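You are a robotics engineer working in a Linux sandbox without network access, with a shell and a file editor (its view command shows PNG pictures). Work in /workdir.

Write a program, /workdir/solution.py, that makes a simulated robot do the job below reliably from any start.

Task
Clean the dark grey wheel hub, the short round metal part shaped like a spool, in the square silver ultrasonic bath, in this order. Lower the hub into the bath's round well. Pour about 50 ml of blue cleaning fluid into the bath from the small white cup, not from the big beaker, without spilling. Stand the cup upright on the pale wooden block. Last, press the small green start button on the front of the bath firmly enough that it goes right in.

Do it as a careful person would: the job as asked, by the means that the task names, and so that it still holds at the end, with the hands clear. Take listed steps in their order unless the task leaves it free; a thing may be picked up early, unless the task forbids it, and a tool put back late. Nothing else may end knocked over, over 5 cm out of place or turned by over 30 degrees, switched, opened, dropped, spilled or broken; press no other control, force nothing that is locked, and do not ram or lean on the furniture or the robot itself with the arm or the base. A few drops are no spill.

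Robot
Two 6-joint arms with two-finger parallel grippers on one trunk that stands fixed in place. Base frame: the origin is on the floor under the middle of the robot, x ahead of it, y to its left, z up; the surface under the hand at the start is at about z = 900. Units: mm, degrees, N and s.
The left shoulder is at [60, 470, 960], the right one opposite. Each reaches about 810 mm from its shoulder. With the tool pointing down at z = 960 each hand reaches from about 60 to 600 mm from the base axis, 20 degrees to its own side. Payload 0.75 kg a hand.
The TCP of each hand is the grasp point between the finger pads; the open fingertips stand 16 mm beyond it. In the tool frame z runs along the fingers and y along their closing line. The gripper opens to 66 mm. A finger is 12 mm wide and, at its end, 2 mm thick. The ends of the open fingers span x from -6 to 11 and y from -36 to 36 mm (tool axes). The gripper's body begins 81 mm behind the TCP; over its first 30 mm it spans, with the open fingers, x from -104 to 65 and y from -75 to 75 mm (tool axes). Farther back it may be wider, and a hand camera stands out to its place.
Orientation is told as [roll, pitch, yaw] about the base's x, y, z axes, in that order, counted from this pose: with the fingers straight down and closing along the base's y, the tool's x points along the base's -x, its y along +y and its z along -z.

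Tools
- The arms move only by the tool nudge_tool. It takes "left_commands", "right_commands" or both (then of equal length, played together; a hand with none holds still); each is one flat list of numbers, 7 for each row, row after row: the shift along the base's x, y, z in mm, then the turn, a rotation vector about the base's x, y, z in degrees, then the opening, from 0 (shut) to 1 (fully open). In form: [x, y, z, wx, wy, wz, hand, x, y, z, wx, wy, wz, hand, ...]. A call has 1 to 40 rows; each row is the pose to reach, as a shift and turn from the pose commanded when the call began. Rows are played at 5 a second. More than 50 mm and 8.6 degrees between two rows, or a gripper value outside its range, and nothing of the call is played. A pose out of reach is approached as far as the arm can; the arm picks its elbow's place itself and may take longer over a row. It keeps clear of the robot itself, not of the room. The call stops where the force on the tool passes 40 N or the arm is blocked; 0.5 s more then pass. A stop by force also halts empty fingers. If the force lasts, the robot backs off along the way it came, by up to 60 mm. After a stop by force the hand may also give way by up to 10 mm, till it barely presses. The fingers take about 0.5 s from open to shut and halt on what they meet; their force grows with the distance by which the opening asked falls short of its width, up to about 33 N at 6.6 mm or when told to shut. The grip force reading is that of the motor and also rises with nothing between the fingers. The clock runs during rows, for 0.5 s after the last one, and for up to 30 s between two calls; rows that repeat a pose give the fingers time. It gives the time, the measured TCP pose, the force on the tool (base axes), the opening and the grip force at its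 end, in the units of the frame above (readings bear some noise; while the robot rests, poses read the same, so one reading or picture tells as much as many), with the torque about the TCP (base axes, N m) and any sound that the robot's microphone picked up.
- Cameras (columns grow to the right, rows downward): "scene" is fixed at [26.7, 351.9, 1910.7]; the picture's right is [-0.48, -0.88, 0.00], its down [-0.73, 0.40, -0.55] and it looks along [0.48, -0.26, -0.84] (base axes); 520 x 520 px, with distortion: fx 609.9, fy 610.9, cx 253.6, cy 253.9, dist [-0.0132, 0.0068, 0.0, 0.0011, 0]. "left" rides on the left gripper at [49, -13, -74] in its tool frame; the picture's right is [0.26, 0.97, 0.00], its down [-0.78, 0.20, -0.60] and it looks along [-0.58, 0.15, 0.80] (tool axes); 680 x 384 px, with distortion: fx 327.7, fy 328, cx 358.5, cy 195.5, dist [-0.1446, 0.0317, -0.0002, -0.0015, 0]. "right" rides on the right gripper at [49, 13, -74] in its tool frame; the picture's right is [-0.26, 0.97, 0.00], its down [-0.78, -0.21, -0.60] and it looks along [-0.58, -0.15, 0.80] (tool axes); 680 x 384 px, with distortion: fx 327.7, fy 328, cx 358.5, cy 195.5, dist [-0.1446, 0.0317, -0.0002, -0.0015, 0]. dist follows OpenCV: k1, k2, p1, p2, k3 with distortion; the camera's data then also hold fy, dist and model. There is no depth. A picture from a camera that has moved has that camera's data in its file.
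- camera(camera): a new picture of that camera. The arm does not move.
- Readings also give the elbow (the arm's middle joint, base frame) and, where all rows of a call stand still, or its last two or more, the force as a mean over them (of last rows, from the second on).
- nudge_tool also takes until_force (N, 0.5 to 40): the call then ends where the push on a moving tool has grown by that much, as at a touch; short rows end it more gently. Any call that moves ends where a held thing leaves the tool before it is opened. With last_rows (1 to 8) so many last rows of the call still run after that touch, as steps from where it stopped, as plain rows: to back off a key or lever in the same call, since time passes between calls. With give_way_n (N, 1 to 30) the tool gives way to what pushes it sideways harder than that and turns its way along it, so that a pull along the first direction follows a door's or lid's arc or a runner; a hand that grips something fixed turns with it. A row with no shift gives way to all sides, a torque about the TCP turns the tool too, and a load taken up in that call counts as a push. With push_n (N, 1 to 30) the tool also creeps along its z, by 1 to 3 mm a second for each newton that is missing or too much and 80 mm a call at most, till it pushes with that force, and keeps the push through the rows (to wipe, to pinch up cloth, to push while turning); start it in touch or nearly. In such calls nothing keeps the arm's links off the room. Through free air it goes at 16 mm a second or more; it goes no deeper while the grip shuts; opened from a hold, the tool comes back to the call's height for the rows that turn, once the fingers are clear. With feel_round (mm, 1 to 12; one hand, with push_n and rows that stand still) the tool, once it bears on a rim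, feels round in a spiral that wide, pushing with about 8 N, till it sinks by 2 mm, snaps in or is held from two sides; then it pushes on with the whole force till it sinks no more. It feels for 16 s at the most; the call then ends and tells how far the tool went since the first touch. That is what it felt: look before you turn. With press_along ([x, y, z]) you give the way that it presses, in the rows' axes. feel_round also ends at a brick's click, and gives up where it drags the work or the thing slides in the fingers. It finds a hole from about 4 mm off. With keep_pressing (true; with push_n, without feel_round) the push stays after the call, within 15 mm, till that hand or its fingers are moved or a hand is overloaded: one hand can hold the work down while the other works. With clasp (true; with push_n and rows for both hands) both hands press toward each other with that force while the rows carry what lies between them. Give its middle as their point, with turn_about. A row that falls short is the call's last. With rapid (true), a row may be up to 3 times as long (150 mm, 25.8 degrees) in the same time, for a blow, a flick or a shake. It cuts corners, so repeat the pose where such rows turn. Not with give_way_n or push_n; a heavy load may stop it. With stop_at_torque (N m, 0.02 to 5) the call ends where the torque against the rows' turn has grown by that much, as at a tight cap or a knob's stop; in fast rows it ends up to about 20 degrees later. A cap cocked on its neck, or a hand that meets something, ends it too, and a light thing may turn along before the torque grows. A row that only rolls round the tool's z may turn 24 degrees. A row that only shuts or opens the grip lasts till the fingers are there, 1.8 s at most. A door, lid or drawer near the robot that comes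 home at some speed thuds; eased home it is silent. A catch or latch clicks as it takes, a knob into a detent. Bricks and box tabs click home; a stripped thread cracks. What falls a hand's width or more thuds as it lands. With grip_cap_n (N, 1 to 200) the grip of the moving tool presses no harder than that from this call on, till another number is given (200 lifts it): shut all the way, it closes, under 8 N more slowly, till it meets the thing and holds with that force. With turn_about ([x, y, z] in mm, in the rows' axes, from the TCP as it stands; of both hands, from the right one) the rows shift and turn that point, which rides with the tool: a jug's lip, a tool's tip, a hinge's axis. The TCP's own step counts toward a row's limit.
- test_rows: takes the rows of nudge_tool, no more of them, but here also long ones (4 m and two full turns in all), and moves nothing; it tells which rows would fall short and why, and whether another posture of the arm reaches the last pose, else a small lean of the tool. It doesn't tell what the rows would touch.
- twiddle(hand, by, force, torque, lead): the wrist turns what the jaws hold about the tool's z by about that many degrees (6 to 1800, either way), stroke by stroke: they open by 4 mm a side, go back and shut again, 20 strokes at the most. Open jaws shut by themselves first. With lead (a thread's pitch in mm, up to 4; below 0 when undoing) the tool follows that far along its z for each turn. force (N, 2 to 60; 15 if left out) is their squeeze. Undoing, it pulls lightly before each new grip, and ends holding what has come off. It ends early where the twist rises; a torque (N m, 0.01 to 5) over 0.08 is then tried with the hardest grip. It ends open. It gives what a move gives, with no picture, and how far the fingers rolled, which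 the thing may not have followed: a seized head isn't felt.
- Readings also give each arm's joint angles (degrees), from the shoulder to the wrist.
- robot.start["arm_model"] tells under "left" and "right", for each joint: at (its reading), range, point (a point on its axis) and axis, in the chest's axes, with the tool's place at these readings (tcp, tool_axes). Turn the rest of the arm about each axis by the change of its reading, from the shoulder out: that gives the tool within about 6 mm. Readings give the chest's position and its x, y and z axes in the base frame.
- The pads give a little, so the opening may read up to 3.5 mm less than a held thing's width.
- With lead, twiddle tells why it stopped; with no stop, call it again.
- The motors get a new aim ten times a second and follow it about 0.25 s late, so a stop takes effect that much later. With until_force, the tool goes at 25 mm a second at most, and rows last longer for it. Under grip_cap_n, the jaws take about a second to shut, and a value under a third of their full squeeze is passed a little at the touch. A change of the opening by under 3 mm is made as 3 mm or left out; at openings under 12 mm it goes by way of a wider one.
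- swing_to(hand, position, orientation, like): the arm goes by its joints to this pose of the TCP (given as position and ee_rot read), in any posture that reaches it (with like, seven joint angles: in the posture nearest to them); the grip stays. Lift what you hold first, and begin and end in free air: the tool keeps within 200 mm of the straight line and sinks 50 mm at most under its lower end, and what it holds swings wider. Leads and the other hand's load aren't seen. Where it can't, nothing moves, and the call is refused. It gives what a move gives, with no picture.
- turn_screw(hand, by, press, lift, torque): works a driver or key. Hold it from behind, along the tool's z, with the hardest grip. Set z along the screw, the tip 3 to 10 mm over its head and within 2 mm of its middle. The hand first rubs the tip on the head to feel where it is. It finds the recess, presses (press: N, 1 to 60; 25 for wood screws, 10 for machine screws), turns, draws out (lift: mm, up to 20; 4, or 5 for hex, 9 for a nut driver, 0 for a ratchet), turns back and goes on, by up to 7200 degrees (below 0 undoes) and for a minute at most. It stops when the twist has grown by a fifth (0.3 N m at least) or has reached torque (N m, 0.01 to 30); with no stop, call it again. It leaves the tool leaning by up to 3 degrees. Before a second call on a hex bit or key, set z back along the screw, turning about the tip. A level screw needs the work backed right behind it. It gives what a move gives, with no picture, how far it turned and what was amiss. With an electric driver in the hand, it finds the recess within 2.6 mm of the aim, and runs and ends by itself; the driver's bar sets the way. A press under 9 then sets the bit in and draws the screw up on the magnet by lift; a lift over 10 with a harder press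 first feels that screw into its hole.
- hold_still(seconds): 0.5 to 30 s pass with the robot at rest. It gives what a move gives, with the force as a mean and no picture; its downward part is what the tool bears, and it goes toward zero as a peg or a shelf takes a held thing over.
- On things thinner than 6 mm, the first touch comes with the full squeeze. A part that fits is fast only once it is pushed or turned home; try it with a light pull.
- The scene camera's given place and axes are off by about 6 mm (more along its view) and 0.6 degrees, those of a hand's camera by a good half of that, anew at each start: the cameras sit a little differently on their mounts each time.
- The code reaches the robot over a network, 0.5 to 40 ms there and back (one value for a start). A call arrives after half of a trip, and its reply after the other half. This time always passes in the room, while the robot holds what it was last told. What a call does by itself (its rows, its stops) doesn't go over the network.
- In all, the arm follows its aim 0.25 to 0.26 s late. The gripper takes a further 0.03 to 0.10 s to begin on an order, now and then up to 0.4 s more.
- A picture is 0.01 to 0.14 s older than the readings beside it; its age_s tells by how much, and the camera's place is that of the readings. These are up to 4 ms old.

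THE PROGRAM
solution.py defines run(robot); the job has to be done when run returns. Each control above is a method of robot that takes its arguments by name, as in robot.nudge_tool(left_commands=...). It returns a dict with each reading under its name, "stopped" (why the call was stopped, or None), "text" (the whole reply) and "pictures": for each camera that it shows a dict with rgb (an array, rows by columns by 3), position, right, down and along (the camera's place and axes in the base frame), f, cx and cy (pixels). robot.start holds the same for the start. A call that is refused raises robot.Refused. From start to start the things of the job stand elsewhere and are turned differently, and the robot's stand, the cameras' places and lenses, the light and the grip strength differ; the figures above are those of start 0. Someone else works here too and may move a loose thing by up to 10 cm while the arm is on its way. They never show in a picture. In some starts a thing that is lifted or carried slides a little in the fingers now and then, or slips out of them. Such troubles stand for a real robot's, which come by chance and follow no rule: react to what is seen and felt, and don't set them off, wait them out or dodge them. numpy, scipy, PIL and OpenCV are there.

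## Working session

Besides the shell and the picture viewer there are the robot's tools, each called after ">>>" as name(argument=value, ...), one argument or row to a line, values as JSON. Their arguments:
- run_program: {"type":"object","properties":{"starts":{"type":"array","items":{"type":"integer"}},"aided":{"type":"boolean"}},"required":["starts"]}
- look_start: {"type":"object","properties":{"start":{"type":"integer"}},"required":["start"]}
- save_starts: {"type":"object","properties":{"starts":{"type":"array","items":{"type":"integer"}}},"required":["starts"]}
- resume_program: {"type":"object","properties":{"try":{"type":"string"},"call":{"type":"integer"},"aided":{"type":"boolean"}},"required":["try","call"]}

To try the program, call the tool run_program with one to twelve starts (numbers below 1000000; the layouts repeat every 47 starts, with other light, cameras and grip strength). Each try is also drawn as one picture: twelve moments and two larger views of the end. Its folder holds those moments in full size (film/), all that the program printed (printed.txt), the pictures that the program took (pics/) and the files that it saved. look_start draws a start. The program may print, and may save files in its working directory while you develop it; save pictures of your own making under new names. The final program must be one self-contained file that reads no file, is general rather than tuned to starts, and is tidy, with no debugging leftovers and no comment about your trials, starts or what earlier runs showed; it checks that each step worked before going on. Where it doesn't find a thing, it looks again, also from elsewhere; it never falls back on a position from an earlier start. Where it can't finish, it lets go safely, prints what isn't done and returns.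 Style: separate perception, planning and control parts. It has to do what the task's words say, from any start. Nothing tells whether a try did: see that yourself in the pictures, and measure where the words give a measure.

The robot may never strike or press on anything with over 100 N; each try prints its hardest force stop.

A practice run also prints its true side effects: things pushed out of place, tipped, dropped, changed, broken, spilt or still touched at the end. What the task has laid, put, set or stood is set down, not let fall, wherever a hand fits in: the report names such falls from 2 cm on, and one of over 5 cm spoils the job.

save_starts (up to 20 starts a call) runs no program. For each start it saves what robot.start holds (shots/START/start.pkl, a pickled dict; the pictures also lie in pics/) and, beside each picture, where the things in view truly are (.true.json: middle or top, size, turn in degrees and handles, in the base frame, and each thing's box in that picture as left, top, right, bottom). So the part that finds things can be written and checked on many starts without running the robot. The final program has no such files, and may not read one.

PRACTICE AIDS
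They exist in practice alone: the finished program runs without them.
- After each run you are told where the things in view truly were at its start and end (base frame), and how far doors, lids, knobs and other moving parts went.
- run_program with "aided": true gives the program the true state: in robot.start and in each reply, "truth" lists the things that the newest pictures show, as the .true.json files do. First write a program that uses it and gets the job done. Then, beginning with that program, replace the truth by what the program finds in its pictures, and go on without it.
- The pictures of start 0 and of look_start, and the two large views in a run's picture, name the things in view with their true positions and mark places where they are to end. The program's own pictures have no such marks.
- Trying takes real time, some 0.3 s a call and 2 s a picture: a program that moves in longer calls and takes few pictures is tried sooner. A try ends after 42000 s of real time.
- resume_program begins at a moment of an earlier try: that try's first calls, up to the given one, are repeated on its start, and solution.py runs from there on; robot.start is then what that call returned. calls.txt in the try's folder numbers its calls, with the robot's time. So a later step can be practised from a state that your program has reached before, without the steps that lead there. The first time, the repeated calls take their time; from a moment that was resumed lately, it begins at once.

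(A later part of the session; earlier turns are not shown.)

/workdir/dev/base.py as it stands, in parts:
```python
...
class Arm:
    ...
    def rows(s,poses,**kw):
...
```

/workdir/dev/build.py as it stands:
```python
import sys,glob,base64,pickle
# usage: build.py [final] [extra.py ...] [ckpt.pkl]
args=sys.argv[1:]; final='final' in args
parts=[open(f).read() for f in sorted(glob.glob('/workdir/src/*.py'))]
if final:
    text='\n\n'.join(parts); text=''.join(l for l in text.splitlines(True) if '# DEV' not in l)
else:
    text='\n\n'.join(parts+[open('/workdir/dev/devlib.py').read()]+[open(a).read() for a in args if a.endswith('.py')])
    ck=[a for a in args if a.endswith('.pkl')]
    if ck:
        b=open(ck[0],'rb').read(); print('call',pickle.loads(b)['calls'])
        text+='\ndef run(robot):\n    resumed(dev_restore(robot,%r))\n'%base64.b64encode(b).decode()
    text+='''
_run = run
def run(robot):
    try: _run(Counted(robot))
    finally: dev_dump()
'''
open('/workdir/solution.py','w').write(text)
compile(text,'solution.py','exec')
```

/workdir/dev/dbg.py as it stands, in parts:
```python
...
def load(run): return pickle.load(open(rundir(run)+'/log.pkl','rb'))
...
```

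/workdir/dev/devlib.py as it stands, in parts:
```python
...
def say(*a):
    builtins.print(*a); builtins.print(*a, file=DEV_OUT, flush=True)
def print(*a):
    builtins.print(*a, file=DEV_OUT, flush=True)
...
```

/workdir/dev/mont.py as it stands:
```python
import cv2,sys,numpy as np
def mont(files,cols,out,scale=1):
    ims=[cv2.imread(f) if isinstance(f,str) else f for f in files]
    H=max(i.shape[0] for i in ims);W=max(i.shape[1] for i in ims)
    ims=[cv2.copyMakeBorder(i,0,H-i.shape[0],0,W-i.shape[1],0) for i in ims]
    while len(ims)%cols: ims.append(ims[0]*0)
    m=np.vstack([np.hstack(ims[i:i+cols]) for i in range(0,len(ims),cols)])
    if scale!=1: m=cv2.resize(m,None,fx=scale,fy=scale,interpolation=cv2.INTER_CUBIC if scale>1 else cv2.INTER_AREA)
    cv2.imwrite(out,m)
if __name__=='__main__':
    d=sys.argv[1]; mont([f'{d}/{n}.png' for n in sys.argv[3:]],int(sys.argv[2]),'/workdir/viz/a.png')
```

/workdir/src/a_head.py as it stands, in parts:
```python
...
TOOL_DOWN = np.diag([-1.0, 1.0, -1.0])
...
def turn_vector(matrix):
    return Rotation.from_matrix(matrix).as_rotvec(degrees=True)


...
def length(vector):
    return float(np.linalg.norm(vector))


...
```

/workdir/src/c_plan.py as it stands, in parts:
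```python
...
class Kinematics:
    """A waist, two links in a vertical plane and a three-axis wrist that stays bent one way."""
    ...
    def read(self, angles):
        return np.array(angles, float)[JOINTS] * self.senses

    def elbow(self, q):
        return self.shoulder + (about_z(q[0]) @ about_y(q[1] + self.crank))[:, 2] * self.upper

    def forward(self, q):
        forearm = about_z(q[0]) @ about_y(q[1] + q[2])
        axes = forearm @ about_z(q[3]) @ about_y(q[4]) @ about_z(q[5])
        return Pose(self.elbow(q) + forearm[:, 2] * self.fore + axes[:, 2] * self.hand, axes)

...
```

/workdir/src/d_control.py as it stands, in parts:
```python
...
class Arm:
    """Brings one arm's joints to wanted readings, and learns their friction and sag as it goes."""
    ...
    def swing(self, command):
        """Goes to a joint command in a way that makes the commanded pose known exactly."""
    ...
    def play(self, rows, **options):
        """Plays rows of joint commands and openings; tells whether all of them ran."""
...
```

```bash
cd /workdir && cat > dev/kchk.py <<'EOF'
exec(open('/workdir/dev/dbg.py').read())
for run in sys.argv[1:]:
    s0=pickle.load(open('/workdir/shots/%s/start.pkl'%run.split('.')[1],'rb')); K=Kinematics(s0,'left'); R=[]
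    for e in load(run):
        if e['kind']=='move' and e['side']=='left':
            r=e['reply']; T=K.forward(e['q']); ax=Rotation.from_euler('xyz',r['left_ee_rot'],degrees=True).as_matrix()@TOOL_DOWN
            R.append(np.r_[r['t'],e['q'],np.array(r['left_position'])-T.at,turn_vector(ax@T.axes.T),np.array(r['left_elbow'])-K.elbow(e['q']),r['left_joint angles'][2]])
    R=np.array(R); print(run,K.upper,K.fore,K.hand,K.shoulder,K.crank); print(' mean',R[:,7:].mean(0).round(2),'\n std',R[:,7:].std(0).round(2))
    if run==sys.argv[1]: print(R[::7].round(1))
EOF
python3 dev/kchk.py 18.1 18.6 18.0
```

```text
18.1 305.8944425778278 299.97449891615787 199.70302952133704 [ 60.1 470.  960.1] 11.233387258517642
 mean [-0.07 -0.01 -0.18 -0.03  0.02  0.03 -0.16 -0.   -0.2   0.  ] 
 std [0.22 0.22 0.32 0.05 0.05 0.05 0.33 0.34 0.35 0.  ]
[[   1.8   44.9  -19.5   91.2   -0.   108.7    0.2   -0.1   -0.2    0.1    0.1   -0.1   -0.     0.1    0.2    0.1    0. ]
 [  22.3  -50.   -16.9  127.3    1.1   45.4   -0.5    0.3   -0.3   -0.    -0.1   -0.1   -0.     0.2   -0.1   -0.6    0. ]
 [  34.1  -24.5   24.    60.3   -6.    68.9   15.9   -0.1   -0.    -0.    -0.1   -0.1   -0.1   -0.8   -0.    -0.1    0. ]
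 [  55.6  -57.8  -14.9  118.1   35.    41.6  129.8   -0.     0.4   -0.5    0.     0.     0.1    0.3   -0.5   -0.5    0. ]
 [  66.2  -61.3    1.4  121.6   57.6   35.9   95.4   -0.4   -0.1   -0.3   -0.     0.1    0.    -0.    -0.2   -0.6    0. ]
 [  75.5  -59.4    6.9  120.7   66.9   32.3   86.6    0.3   -0.    -0.1   -0.1    0.     0.     0.5   -0.1    0.2    0. ]
 [ 101.2  -60.1   35.9   35.8   14.9   79.7  137.9   -0.3    0.    -0.3    0.     0.1    0.1   -0.1    0.5   -0.2    0. ]
 [ 128.3  -56.9    6.7  117.    72.9   46.5 -105.     0.    -0.1    0.1   -0.2   -0.     0.    -0.4   -0.2   -0.2    0. ]]
18.6 305.8809899290899 299.97618238786896 199.8111358258093 [ 59.9 470.1 960. ] 11.234380181872258
 mean [ 0.1   0.02 -0.09  0.02  0.03  0.03  0.08 -0.07 -0.05  0.  ] 
 std [0.28 0.27 0.38 0.06 0.06 0.06 0.3  0.35 0.34 0.  ]
18.0 305.88027069427017 300.00623326857726 199.70445663529895 [ 60.1 469.8 959.6] 11.221929538577225
 mean [-0.01  0.24  0.43 -0.01  0.01  0.05 -0.12  0.14  0.42  0.  ] 
 std [0.21 0.26 0.33 0.05 0.07 0.06 0.31 0.31 0.34 0.  ]
```

```bash
cd /workdir && cat > dev/leads.py <<'EOF'
exec(open('/workdir/dev/dbg.py').read())
for run in sys.argv[1:]:
    o=[]; prev=None
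    for e in load(run):
        if e['kind']=='move' and e['side']=='left':
            r=e['reply']; ld=e['cmd'][-1]-e['q']
            C=np.vstack([prev['cmd'][-1:],e['cmd']]) if prev else e['cmd']; big=np.abs(np.diff(C,axis=0)).max(initial=0)
            if e['q'][2]<52 and not r['stopped']: o.append('%.0fs n%d%s q%.0f,%.0f ld%.1f,%.1f'%(r['t'],len(e['cmd']),'R' if big>8.4 else '',e['q'][1],e['q'][2],ld[1],ld[2]))
            prev=e
    print(run,' | '.join(o))
EOF
python3 dev/leads.py 18.0 18.1 18.4 18.5 18.6 18.7 17.2 17.3; python3 - <<'EOF'
exec(open('/workdir/dev/dbg.py').read())
for e in load('18.1'):
    if e['kind']=='move' and 93<e['reply']['t']<97: print({k:v for k,v in e['reply'].items() if not k.startswith('right')})
EOF
```

```text
18.0 37s n40 q43,24 ld-1.6,0.6 | 40s n11 q46,27 ld-0.2,-1.5 | 42s n5 q49,27 ld-0.5,-0.0 | 43s n3 q49,25 ld-1.2,0.4 | 46s n11 q44,23 ld-2.8,0.8 | 100s n23 q46,26 ld-1.0,0.2 | 103s n14 q48,27 ld-0.2,-1.1 | 105s n5 q48,26 ld-0.3,-1.2
18.1 93s n20R q50,35 ld-2.5,2.3 | 97s n14 q56,26 ld-2.4,3.1 | 102s n1R q35,36 ld-2.8,-0.8 | 107s n23 q41,27 ld-2.3,-0.1 | 112s n22 q46,24 ld0.2,-1.7
18.4 37s n32 q36,33 ld-1.1,-0.4 | 40s n10 q41,34 ld-0.6,-0.6 | 41s n4 q42,35 ld-0.5,-0.3 | 43s n3 q42,35 ld-1.5,-0.8 | 46s n11 q37,31 ld-3.9,1.6 | 61s n23 q22,52 ld-0.4,-0.2 | 100s n12 q43,24 ld-0.4,-1.0 | 115s n16 q40,52 ld-0.5,-0.5 | 151s n24 q31,48 ld-0.2,-1.3 | 160s n19R q57,24 ld-0.0,-1.8 | 162s n4 q58,26 ld0.1,0.1
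18.5 35s n24 q31,39 ld-0.1,-1.6 | 38s n12 q37,41 ld-1.2,0.3 | 40s n4 q37,44 ld-0.8,0.6 | 41s n3 q37,43 ld-1.8,0.1 | 43s n10 q29,42 ld-2.8,-0.0 | 86s n14 q30,51 ld-0.6,-0.8
18.6 38s n37 q42,26 ld-1.0,-0.7 | 41s n12 q49,23 ld-1.0,-0.5 | 42s n4 q48,28 ld0.2,-1.6 | 44s n3 q48,28 ld-1.7,-0.3 | 47s n16 q43,22 ld-2.7,-0.2 | 97s n26 q32,51 ld-0.2,-1.6 | 103s n25 q47,24 ld-2.0,2.1 | 106s n13 q49,27 ld-1.8,-0.2 | 108s n5 q49,27 ld-1.6,-0.8 | 111s n1R q46,28 ld-2.7,-0.2 | 126s n35 q57,22 ld-0.4,-1.0 | 128s n8 q61,23 ld-0.5,0.4
18.7 65s n37 q40,26 ld0.1,-2.4 | 68s n10 q49,22 ld-2.3,2.3 | 70s n8 q48,25 ld-3.8,2.4 | 71s n3 q48,24 ld-3.1,1.3 | 74s n11 q39,24 ld-2.7,-0.4 | 126s n36 q36,41 ld-0.8,-0.5 | 129s n8 q37,46 ld-0.9,-0.3 | 130s n2 q37,44 ld-2.4,-0.1 | 131s n2 q37,46 ld-2.5,-0.8 | 132s n2 q37,45 ld-2.4,-0.9
17.2 59s n34 q42,25 ld-0.2,-2.3 | 61s n10 q46,28 ld-0.5,-1.4 | 62s n3 q47,29 ld-0.5,-0.4 | 64s n3 q47,29 ld-1.6,-1.1 | 67s n15 q40,28 ld-1.6,-0.9 | 111s n32 q40,34 ld-0.4,-1.2 | 115s n17 q37,48 ld-3.2,-0.1 | 132s n22 q26,49 ld-0.4,-0.6
17.3 40s n31 q42,24 ld-0.2,-2.0 | 43s n12 q49,24 ld-0.1,-1.7 | 44s n3 q49,26 ld0.8,-1.2 | 46s n3 q49,26 ld-0.6,-0.5 | 49s n13 q46,20 ld-4.9,4.0 | 132s n31 q37,38 ld-1.0,0.0
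{'stopped': None, 't': 93.2, 'left_position': [475.9, -98.6, 1000.9], 'left_ee_rot': [4.6, 48.0, 152.1], 'left_force': [-17.9, 30.4, -6.2], 'left_wrist_torque': [0.33, 0.32, 0.15], 'left_width': 57.8, 'left_grasp_force': 14.4, 'left_joint angles': [58.9, 49.9, 0.0, 35.1, -23.4, 52.0, -143.9], 'left_elbow': [198.0, 241.0, 1107.9], "left joints allow a turn about the tool's z of": [30.0, -320.0], 'chest position': [0.1, 0.0, 960.1], 'chest axes': [[1.0, 0.0, 0.0], [0.0, 1.0, 0.0], [0.0, 0.0, 1.0]]}
{'stopped': None, 't': 96.9, 'left_position': [474.6, -100.5, 980.1], 'left_ee_rot': [4.2, 43.3, 151.8], 'left_force': [-12.2, 19.5, -3.1], 'left_wrist_torque': [-0.06, -0.12, -0.06], 'left_width': 57.8, 'left_grasp_force': 14.3, 'left_joint angles': [58.6, 55.6, 0.0, 25.9, -19.2, 59.2, -147.4], 'left_elbow': [205.9, 230.0, 1081.0], "left joints allow a turn about the tool's z of": [20.0, -320.0], 'chest position': [0.1, 0.0, 960.1], 'chest axes': [[1.0, 0.0, 0.0], [0.0, 1.0, 0.0], [0.0, 0.0, 1.0]]}
```

```bash
cd /workdir && cat > dev/x_ik.py <<'EOF'
def run(robot):
    arm = Arm(robot, 'left'); K = arm.kinematics
    def rep(tag):
        r = arm.reply; say('%-14s t%.1f cmd %s lead %s F%.0f %s' % (tag, r['t'], arm.command[[1,2,4]].round(1), (arm.command - arm.q)[[1,2,4]].round(1), length(r['left_force']), (r['stopped'] or '')[:20]))
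    def go(d, n, tag, hold=1):
        c = arm.command; rows = [np.r_[c + np.array(d) * k / n, 66.] for k in range(1, n + 1)]
        ok = arm.play(np.array(rows + rows[-1:] * hold)); rep(tag)
        if not ok: arm.swing(c + np.array(d)); rep('  swing')
    for e in (26., 40.):
        q = np.array([-50., 36., e, 0., 70., 0.]); arm.swing(q + [0, -5, -3, 0, 0, 0]); arm.swing(q); rep('swing')
        go([0, 8, 0, 0, -8, 0], 8, 'down 8 rows'); go([0] * 6, 10, 'hold')
        go([0, -8, 0, 0, 8, 0], 8, 'up 8 rows'); go([0] * 6, 10, 'hold')
        go([0, 8, 0, 0, -8, 0], 2, 'down 2 rows'); go([0, -8, 0, 0, 8, 0], 2, 'up 2 rows')
        go([0, 0, 6, 0, -6, 0], 4, 'elbow +6'); go([0, 0, -6, 0, 6, 0], 4, 'elbow -6')
        go([0, 0, 0, 0, 20, 0], 5, 'wrist +20'); go([0, 0, 0, 0, -20, 0], 5, 'wrist -20')
        go([15, 0, 0, 0, 0, 0], 5, 'waist +15'); go([-15, 0, 0, 0, 0, 0], 5, 'waist -15')
        arm.swing(arm.command); rep('swing')
EOF
python3 dev/build.py dev/x_ik.py
```

```text
(no output)
```

>>> run_program(
  starts=[7],
  aided=true,
)

```text
start 7: the program crashed; ended at 0 s after 1 calls; force stops 0; side effects: none; picture: runs/019_start7/film.png
truly, at the start (base frame, mm): wheel hub with a proud bearing middle [309.0, 169.0, 922.0], turned 3.0 degrees; ultrasonic bath middle [646.0, 183.0, 970.0], turned -92.0 degrees; degreaser cup middle [311.0, 75.0, 935.0], turned 72.0 degrees; pine offcut middle [451.0, -65.0, 917.0], turned -84.0 degrees; ultrasonic bath start button middle [537.0, 122.0, 935.0], slid to -0.0 (shut 0.0, open 4.0); beaker of cleaning fluid middle [418.0, 380.0, 965.0], turned 90.0 degrees; tarnished brass strip middle [279.0, -465.0, 906.0], turned 90.0 degrees; red charger lead middle [401.0, 565.0, 908.0];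 red charger clip middle [438.0, 610.0, 946.0], turned 90.0 degrees; oily rag middle [320.0, 294.0, 902.0], its own corners [[375.0, 267.0, 901.0], [373.0, 267.0, 903.0], [265.0, 269.0, 903.0], [266.0, 269.0, 901.0]], 72% lying open; rusty steel bar middle [338.0, -250.0, 906.0], turned -90.0 degrees; greasy sprocket middle [310.0, -700.0, 901.0], turned 90.0 degrees; hub bearing middle [309.0, 169.0, 950.0], slid to 0.0 (shut 0.0, open 9.0); car charger dial middle [597.0, 608.0, 975.0], turned to 0.0 degrees (shut 0.0, open 140.0); black charger lead middle [401.0, 735.0, 908.0]; bench polisher switch middle [565.0, -250.0, 934.0], turned to -14.0 degrees (shut -14.0, open 14.0)
truly, at the end (base frame, mm): wheel hub with a proud bearing middle [309.0, 169.0, 922.0], turned 3.0 degrees; ultrasonic bath middle [646.0, 183.0, 970.0], turned -92.0 degrees; degreaser cup middle [311.0, 75.0, 935.0], turned 72.0 degrees; pine offcut middle [451.0, -65.0, 917.0], turned -84.0 degrees; ultrasonic bath start button middle [537.0, 122.0, 935.0], slid to -0.0 (shut 0.0, open 4.0); beaker of cleaning fluid middle [418.0, 380.0, 965.0], turned 90.0 degrees; tarnished brass strip middle [279.0, -465.0, 906.0], turned 90.0 degrees; red charger lead middle [401.0, 565.0, 908.0]; red charger clip middle [438.0, 610.0, 946.0], turned 90.0 degrees; oily rag middle [320.0, 294.0, 902.0], its own corners [[375.0, 267.0, 901.0], [373.0, 267.0, 903.0], [265.0, 269.0, 903.0], [266.0, 269.0, 901.0]], 72% lying open; rusty steel bar middle [338.0, -250.0, 906.0], turned -90.0 degrees; greasy sprocket middle [310.0, -700.0, 901.0], turned 90.0 degrees; hub bearing middle [309.0, 169.0, 950.0], slid to 0.0 (shut 0.0, open 9.0); car charger dial middle [597.0, 608.0, 975.0], turned to 0.0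 degrees (shut 0.0, open 140.0); black charger lead middle [401.0, 735.0, 908.0]; bench polisher switch middle [565.0, -250.0, 934.0], turned to -14.0 degrees (shut -14.0, open 14.0)
truly, parts that move: ultrasonic bath start button slides from 0 (shut) to 4 (open) mm: -0 at the start, -0 to -0 on the way, -0 at the end; hub bearing slides from 0 (shut) to 9 (open) mm: 0 at the start, 0 to 0 on the way, 0 at the end; car charger dial turns from 0 (shut) to 140 (open) degrees: 0 at the start, 0 to 0 on the way, 0 at the end; bench polisher switch turns from -14 (shut) to 14 (open) degrees: -14 at the start, -14 to -14 on the way, -14 at the end
Traceback (most recent call last):
  File "solution.py", line 1288, in swing
    self.take(self.robot.swing_to(hand=self.side, position=pose.at.tolist(), orientation=angles.tolist(),
              ~~~~~~~~~~~~~~~~~~~^^^^^^^^^^^^^^^^^^^^^^^^^^^^^^^^^^^^^^^^^^^^^^^^^^^^^^^^^^^^^^^^^^^^^^^^
  File "solution.py", line 1887, in call
    return a(*x, **k)
Refused: it found no way there; nothing moved

During handling of the above exception, another exception occurred:

Traceback (most recent call last):
  File "solution.py", line 1943, in run
    try: _run(Counted(robot))
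         ~~~~^^^^^^^^^^^^^^^^
  File "solution.py", line 1932, in run
    q = np.array([-50., 36., e, 0., 70., 0.]); arm.swing(q + [0, -5, -3, 0, 0, 0]); arm.swing(q); rep('swing')
                                               ~~~~~~~~~^^^^^^^^^^^^^^^^^^^^^^^^^^
  File "solution.py", line 1292, in swing
    raise Setback("the arm cannot swing there: %s" % refusal)
<run_path>.Setback: the arm cannot swing there: it found no way there; nothing moved
```

```bash
cd /workdir && wc -l src/*.py && cat src/a_head.py && cat src/d_control.py
```

```text
  117 src/a_head.py
  535 src/b_percep.py
  494 src/c_plan.py
  223 src/d_control.py
  473 src/e_job.py
 1842 total
"""Cleans the wheel hub in the ultrasonic bath.

The hub is lowered into the well, 50 ml are poured in from the cup, the cup is
stood on the wooden block and the start button is pressed.

Parts: geometry, perception (outline models fitted to pictures), planning
(kinematics, clearance, choice of hand poses), control (arm motion, the steps).
Units are mm, degrees, N, s and ml; everything is in the robot's base frame.
"""
import itertools
import math
from dataclasses import dataclass, replace

import cv2
import numpy as np
from scipy.ndimage import map_coordinates
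from scipy.optimize import least_squares
from scipy.spatial.transform import Rotation

# ----------------------------------------------------------------------------
# Geometry
# ----------------------------------------------------------------------------

BENCH_Z = 900.0
UP = np.array([0.0, 0.0, 1.0])
TOOL_DOWN = np.diag([-1.0, 1.0, -1.0])

HUB_RADIUS, HUB_SHOULDER_Z, HUB_TOP_Z, BEARING_RADIUS = 34.0, 45.0, 55.0, 16.0
CUP_FOOT_RADIUS, CUP_RIM_RADIUS, CUP_HEIGHT = 28.2, 34.0, 70.0
CUP_WALL, CUP_FLOOR = 1.5, 2.0
BEAKER_FOOT_RADIUS, BEAKER_RIM_RADIUS, BEAKER_HEIGHT = 43.0, 48.0, 130.0
BLOCK_HALF, BLOCK_HEIGHT = np.array([70.0, 45.0]), 34.0
BATH_HALF, BATH_TOP_Z, BATH_HEIGHT, PANEL_X = 100.0, 138.3, 142.0, -105.0
WELL_RADIUS, WELL_FLOOR_RADIUS, WELL_FLOOR_Z = 87.7, 82.0, 74.3
BUTTON, BUTTON_RADIUS = np.array([-113.0, -65.0, 35.0]), 9.8
DISPLAY_Y, DISPLAY_Z = (-4.4, 65.8), (22.5, 50.7)


def turn(vector):
    """The rotation matrix of a rotation vector in degrees."""
    return Rotation.from_rotvec(np.asarray(vector, float), degrees=True).as_matrix()


def turn_vector(matrix):
    return Rotation.from_matrix(matrix).as_rotvec(degrees=True)


def about_y(angle):
    c, s = math.cos(math.radians(angle)), math.sin(math.radians(angle))
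    return np.array([[c, 0.0, s], [0.0, 1.0, 0.0], [-s, 0.0, c]])


def about_z(angle):
    c, s = math.cos(math.radians(angle)), math.sin(math.radians(angle))
    return np.array([[c, -s, 0.0], [s, c, 0.0], [0.0, 0.0, 1.0]])


def bearing_of(vector):
    """The angle of a vector's horizontal part against the base's x."""
    return math.degrees(math.atan2(vector[1], vector[0]))


def length(vector):
    return float(np.linalg.norm(vector))


def unit(vectors):
    vectors = np.asarray(vectors, float)
    return vectors / np.maximum(np.linalg.norm(vectors, axis=-1, keepdims=True), 1e-9)


def turn_between(start, end):
    """The least rotation that takes one direction to another."""
    axis = np.cross(start, end)
    return turn(unit(axis) * math.degrees(math.atan2(length(axis), np.dot(start, end))))


@dataclass(frozen=True, eq=False)
class Pose:
    at: np.ndarray
    axes: np.ndarray

    def __matmul__(self, other):
        return Pose(self.place(other.at), self.axes @ other.axes)

    def inverse(self):
        return Pose(-self.axes.T @ self.at, self.axes.T)

    def place(self, points):
        """Points of this pose's own frame in the outer frame."""
        return np.asarray(points, float) @ self.axes.T + self.at

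    def local(self, points):
        return (np.asarray(points, float) - self.at) @ self.axes

    def shifted(self, shift):
        return Pose(self.at + shift, self.axes)

    def nudged(self, six, pivot):
        """Shifted by six[:3] and turned by six[3:] about a point of its own frame."""
        axes = turn(six[3:]) @ self.axes
        return Pose(self.place(pivot) + six[:3] - axes @ pivot, axes)

    def upright(self, pivot=(0.0, 0.0, 0.0)):
        """The same pose with its lean taken out, about a point of its own frame."""
        axes = turn_between(self.axes[:, 2], UP) @ self.axes
        return Pose(self.place(pivot) - axes @ pivot, axes)

    @property
    def lean(self):
        return math.degrees(math.acos(np.clip(self.axes[2, 2], -1, 1)))


def standing(x, y, z=BENCH_Z, yaw=0.0):
    return Pose(np.array([x, y, z], float), about_z(yaw))


# ----------------------------------------------------------------------------
# Control: the arm
# ----------------------------------------------------------------------------

ROW_SHIFT, ROW_JOINT_TURNS = 18.0, np.array([4.0, 3.0, 4.0, 6.0, 4.0, 9.0])  # for each row, at a pace of 1
MOST_ROW_TURN, ROWS_A_CALL = 23.0, 40
JOINT_FRICTION = np.array([0.12, 0.7, 0.5, 0.25, 0.22, 0.22])  # degrees by which a joint trails its command
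MOST_SAG = np.array([1.0, 5.0, 4.0, 2.5, 3.0, 2.5])


class Setback(Exception):
    """A step has gone wrong; a new attempt may mend that."""


def friction_share(bend):
    """How large friction reads as a force at this bend of the elbow, against its peak at 20 degrees."""
    ratio = math.sin(math.radians(bend / 2)) / math.sin(math.radians(10.0))
    return 2 * ratio / (1 + ratio ** 2)


def eased(count, depth):
    """Shares of a way for so many rows, slower at both ends."""
    shares = np.linspace(0, 1, 1 + count)
    return shares - depth * np.sin(2 * np.pi * shares) / (2 * np.pi)


class Motion:
    """Rows of joint commands to be played in one go; each leads the wanted angles by the joints' friction and sag."""

    def __init__(self, arm):
        self.arm, self.kinematics = arm, arm.kinematics
        self.q, self.lead, self.opening = arm.q, arm.command - arm.q, arm.opening
        self.senses, self.rows = np.zeros(6), []

    @property
    def offsets(self):
        return self.arm.calibration.offsets

    @property
    def tool(self):
        return self.kinematics.forward(self.q + self.offsets)

    def path(self, poses):
        path = [self.q + self.offsets]
        for pose in poses:
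            path += self.kinematics.way(path[-1], pose)
        return np.array(path) - self.offsets

    def hold(self, rows):
        self.rows += [np.r_[self.q + self.lead, self.opening]] * rows
        return self

    def fingers(self, opening, rows=0):
        self.opening = opening
        return self.hold(rows)

    def relax(self):
        """Takes back the lead, so that the joints press on nothing."""
        self.lead, self.senses = self.arm.sag, np.zeros(6)
        return self.hold(1)

    def step(self, before, q, least):
        arm, moving = self.arm, np.abs(q - before) > least
        self.q, self.senses = q, np.where(moving, np.sign(q - before), self.senses)
        self.lead = np.where(moving, arm.sag + self.senses * arm.friction, self.lead)
        if moving[1] != moving[2] and q[2] - self.kinematics.crank < arm.wary_bend:
            busy, idle = (1, 2) if moving[1] else (2, 1)
            self.lead[idle], self.senses[idle] = arm.sag[idle] + 0.3 * self.senses[busy] * arm.friction[idle], 0.0
        self.hold(1)

    def along(self, path, pace=1.0, slack=15.0):
        ease = 0.4 if pace < 2 else 0.6
        for turning, leg in enumerate(self.kinematics.legs(path, slack, self.arm.wary_bend)):
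            self.hold(1 + (pace < 2) if turning else 0)
            poses = [self.kinematics.forward(q) for q in leg]
            marks = np.cumsum([0.0] + [max(length(b.at - a.at) / ROW_SHIFT, 1e-6, *np.abs(step) / ROW_JOINT_TURNS)
                                       for a, b, step in zip(poses, poses[1:], np.diff(leg, axis=0))])
            rolls = sum(length(turn_vector(b.axes @ a.axes.T)) for a, b in zip(poses, poses[1:]))
            for count in itertools.count(1 + int(max(marks[-1] / pace, rolls / MOST_ROW_TURN))):
                angles = resampled(leg, marks, marks[-1] * eased(count, ease))
                poses = [self.kinematics.forward(q) for q in angles]
                if all(length(turn_vector(b.axes @ a.axes.T)) < MOST_ROW_TURN for a, b in zip(poses, poses[1:])):
                    break
            for before, q in zip(angles, angles[1:]):
                self.step(before, q, 0.05 / len(angles))
        return self

    def through(self, *poses, pace=1.0, slack=15.0):
        return self.along(self.path(poses), pace, slack)

    def roll(self, pose, rate):
        """Turns the last joint alone to where this pose has it, at so many degrees a second."""
        change = np.eye(6)[5] * (self.kinematics.inverse(pose) - self.offsets - self.q)
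        angles = self.q + eased(1 + int(5 * length(change) / rate), 0.5)[:, None] * change
        for before, q in zip(angles, angles[1:]):
            self.step(before, q, 1e-6)
        return self


class Arm:
    """Brings one arm's joints to wanted readings, and learns their friction and sag as it goes."""

    def __init__(self, robot, side):
        self.robot, self.side = robot, side
        self.kinematics = Kinematics(robot.start, side)
        self.calibration = Calibration(self.kinematics)
        self.take(robot.start)
        self.command, self.opening, self.home = self.q, FULL_OPENING, self.tool
        self.sag, self.friction, self.senses = np.zeros(6), JOINT_FRICTION.copy(), np.zeros(6)
        self.false_forces, self.sounds = [], []

    def take(self, reply):
        self.reply, self.width = reply, reply[self.side + "_width"]
        self.q = self.kinematics.read(reply[self.side + "_joint angles"])

    @property
    def tool(self):
        return self.kinematics.forward(self.q + self.calibration.offsets)

    @property
    def wary_bend(self):
        """The elbow's bend below which the joints' friction may read as a force that stops the arm."""
        peak = np.percentile(self.false_forces, 85) if len(self.false_forces) > 3 else 45.0
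        return max((bend for bend in range(20, 70) if peak * friction_share(bend) > 35.0), default=0)

    def within_limits(self, commands):
        return np.clip(commands, self.kinematics.limits[:, 0] + 6, self.kinematics.limits[:, 1] - 6)

    def swing(self, command):
        """Goes to a joint command in a way that makes the commanded pose known exactly."""
        self.command = self.within_limits(command)
        pose, like = self.kinematics.forward(self.command), np.zeros(7)
        like[JOINTS] = self.command * self.kinematics.senses
        angles = Rotation.from_matrix(pose.axes @ TOOL_DOWN).as_euler("xyz", degrees=True)
        try:
            self.take(self.robot.swing_to(hand=self.side, position=pose.at.tolist(), orientation=angles.tolist(),
                                          like=like.tolist()))
        except self.robot.Refused as refusal:
            self.command = self.q
            raise Setback("the arm cannot swing there: %s" % refusal)
        dev_move(self, [self.command])  # DEV

    def play(self, rows, **options):
        """Plays rows of joint commands and openings; tells whether all of them ran."""
        commands = self.within_limits(rows[:, :6])
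        poses = [self.kinematics.forward(q) for q in [self.command, *commands]]
        if any(length(b.at - a.at) > 49 or length(turn_vector(b.axes @ a.axes.T)) > 8.4 for a, b in zip(poses, poses[1:])):
            options["rapid"] = True
        flat = np.ravel([np.r_[pose.at - poses[0].at, turn_vector(pose.axes @ poses[0].axes.T), opening / FULL_OPENING]
                         for pose, opening in zip(poses[1:], rows[:, 6])])
        try:
            self.take(self.robot.nudge_tool(**{self.side + "_commands": flat.tolist()}, **options))
        except self.robot.Refused as refusal:
            raise Setback("a move was refused: %s" % refusal)
        self.command, self.opening = commands[-1], rows[-1, 6]
        self.sounds.append(str(self.reply.get("heard")))
        dev_move(self, commands)  # DEV
        return not self.reply["stopped"] and not any("out of reach" in key for key in self.reply)

    def perform(self, motion, free=True, **options):
        """Plays a motion and tells whether it ran to its end; a slip or a real obstacle is a setback."""
        start, rows = self.q, np.array(motion.hold(1).rows)
        for part in np.array_split(rows, -(-len(rows) // ROWS_A_CALL)):
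            if not self.play(part, **options):
                reason = self.reply["stopped"] or "a pose is out of reach"
                self.swing(self.q + self.sag)
                if "left the tool" in reason or self.reply["stopped"] or self.q[2] - self.kinematics.crank > 65:
                    raise Setback(reason)
                self.false_forces = [max(self.false_forces + [40.0]) + 4] * 20
                return False
        if free:
            self.learn(motion.senses, short=np.abs(self.q - start).max() < 6)
        return True

    def learn(self, senses, short):
        """What a joint trails by in free air is its sag plus its friction; a short move back tells the two apart."""
        lead = self.command - self.q
        surplus = senses * (lead - self.sag) - self.friction
        friction = self.friction + 0.35 * surplus * (short & (senses * self.senses < 0))
        self.friction = np.clip(friction, 0.4 * JOINT_FRICTION, 2.0 * JOINT_FRICTION)
        self.sag = np.clip(np.where(senses != 0, lead - senses * self.friction, self.sag), -MOST_SAG, MOST_SAG)
        self.senses = np.where(senses != 0, senses, self.senses)
        bend = self.q[2] - self.kinematics.crank
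        if senses[1] * senses[2] < 0 and bend < 100:
            self.false_forces.append(length(self.reply[self.side + "_force"]) / friction_share(bend))

    def follow(self, path, pace=1.0, slack=15.0, free=True):
        """Leads the joints along a path, and takes it up again after a stop."""
        for _ in range(4):
            if self.perform(Motion(self).along(path, pace, slack), free):
                return
            path = np.vstack([self.q, path[min(np.abs(path - self.q).sum(1).argmin() + 1, len(path) - 1):]])
        raise Setback("the arm is blocked")

    def move(self, *poses, within=None, pace=1.0, slack=15.0, free=True):
        """Moves the tool through poses and, if asked, homes in till it is within some mm of the last."""
        path = Motion(self).path(poses)
        self.follow(path, pace, slack, free)
        goal = self.kinematics.forward(path[-1] + self.calibration.offsets)
        dev_err(self, goal, 0)  # DEV
        for _ in range(6 if within else 0):
            tool = self.tool
            if max(length(goal.at - tool.at), 1.5 * length(turn_vector(goal.axes @ tool.axes.T))) < within:
                break
            self.follow(np.array([self.q, path[-1]]))
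            dev_err(self, goal, _ + 1)  # DEV

    def travel(self, pose, height, within=None, pace=1.3):
        """Moves the tool to a pose by way of a safe height."""
        self.move(*route(self.kinematics, self.tool, pose, height), within=within, pace=pace, slack=TRAVEL_SLACK)

    def lower(self, pose, depths, pace=0.6):
        """Lowers the tool to a pose and past it by these depths in turn, till something bears it; tells whether it does."""
        for depth in depths:
            goal = pose.shifted(-depth * UP)
            self.move(goal, pace=pace, slack=25.0, free=False)
            if self.tool.at[2] - goal.at[2] > 3.0:
                return True
        return False

    def grip(self, force):
        """Shuts the fingers on a thing; a light grip takes longer."""
        self.perform(Motion(self).fingers(0.0, 3 if force > 30 else 7), grip_cap_n=force)
```

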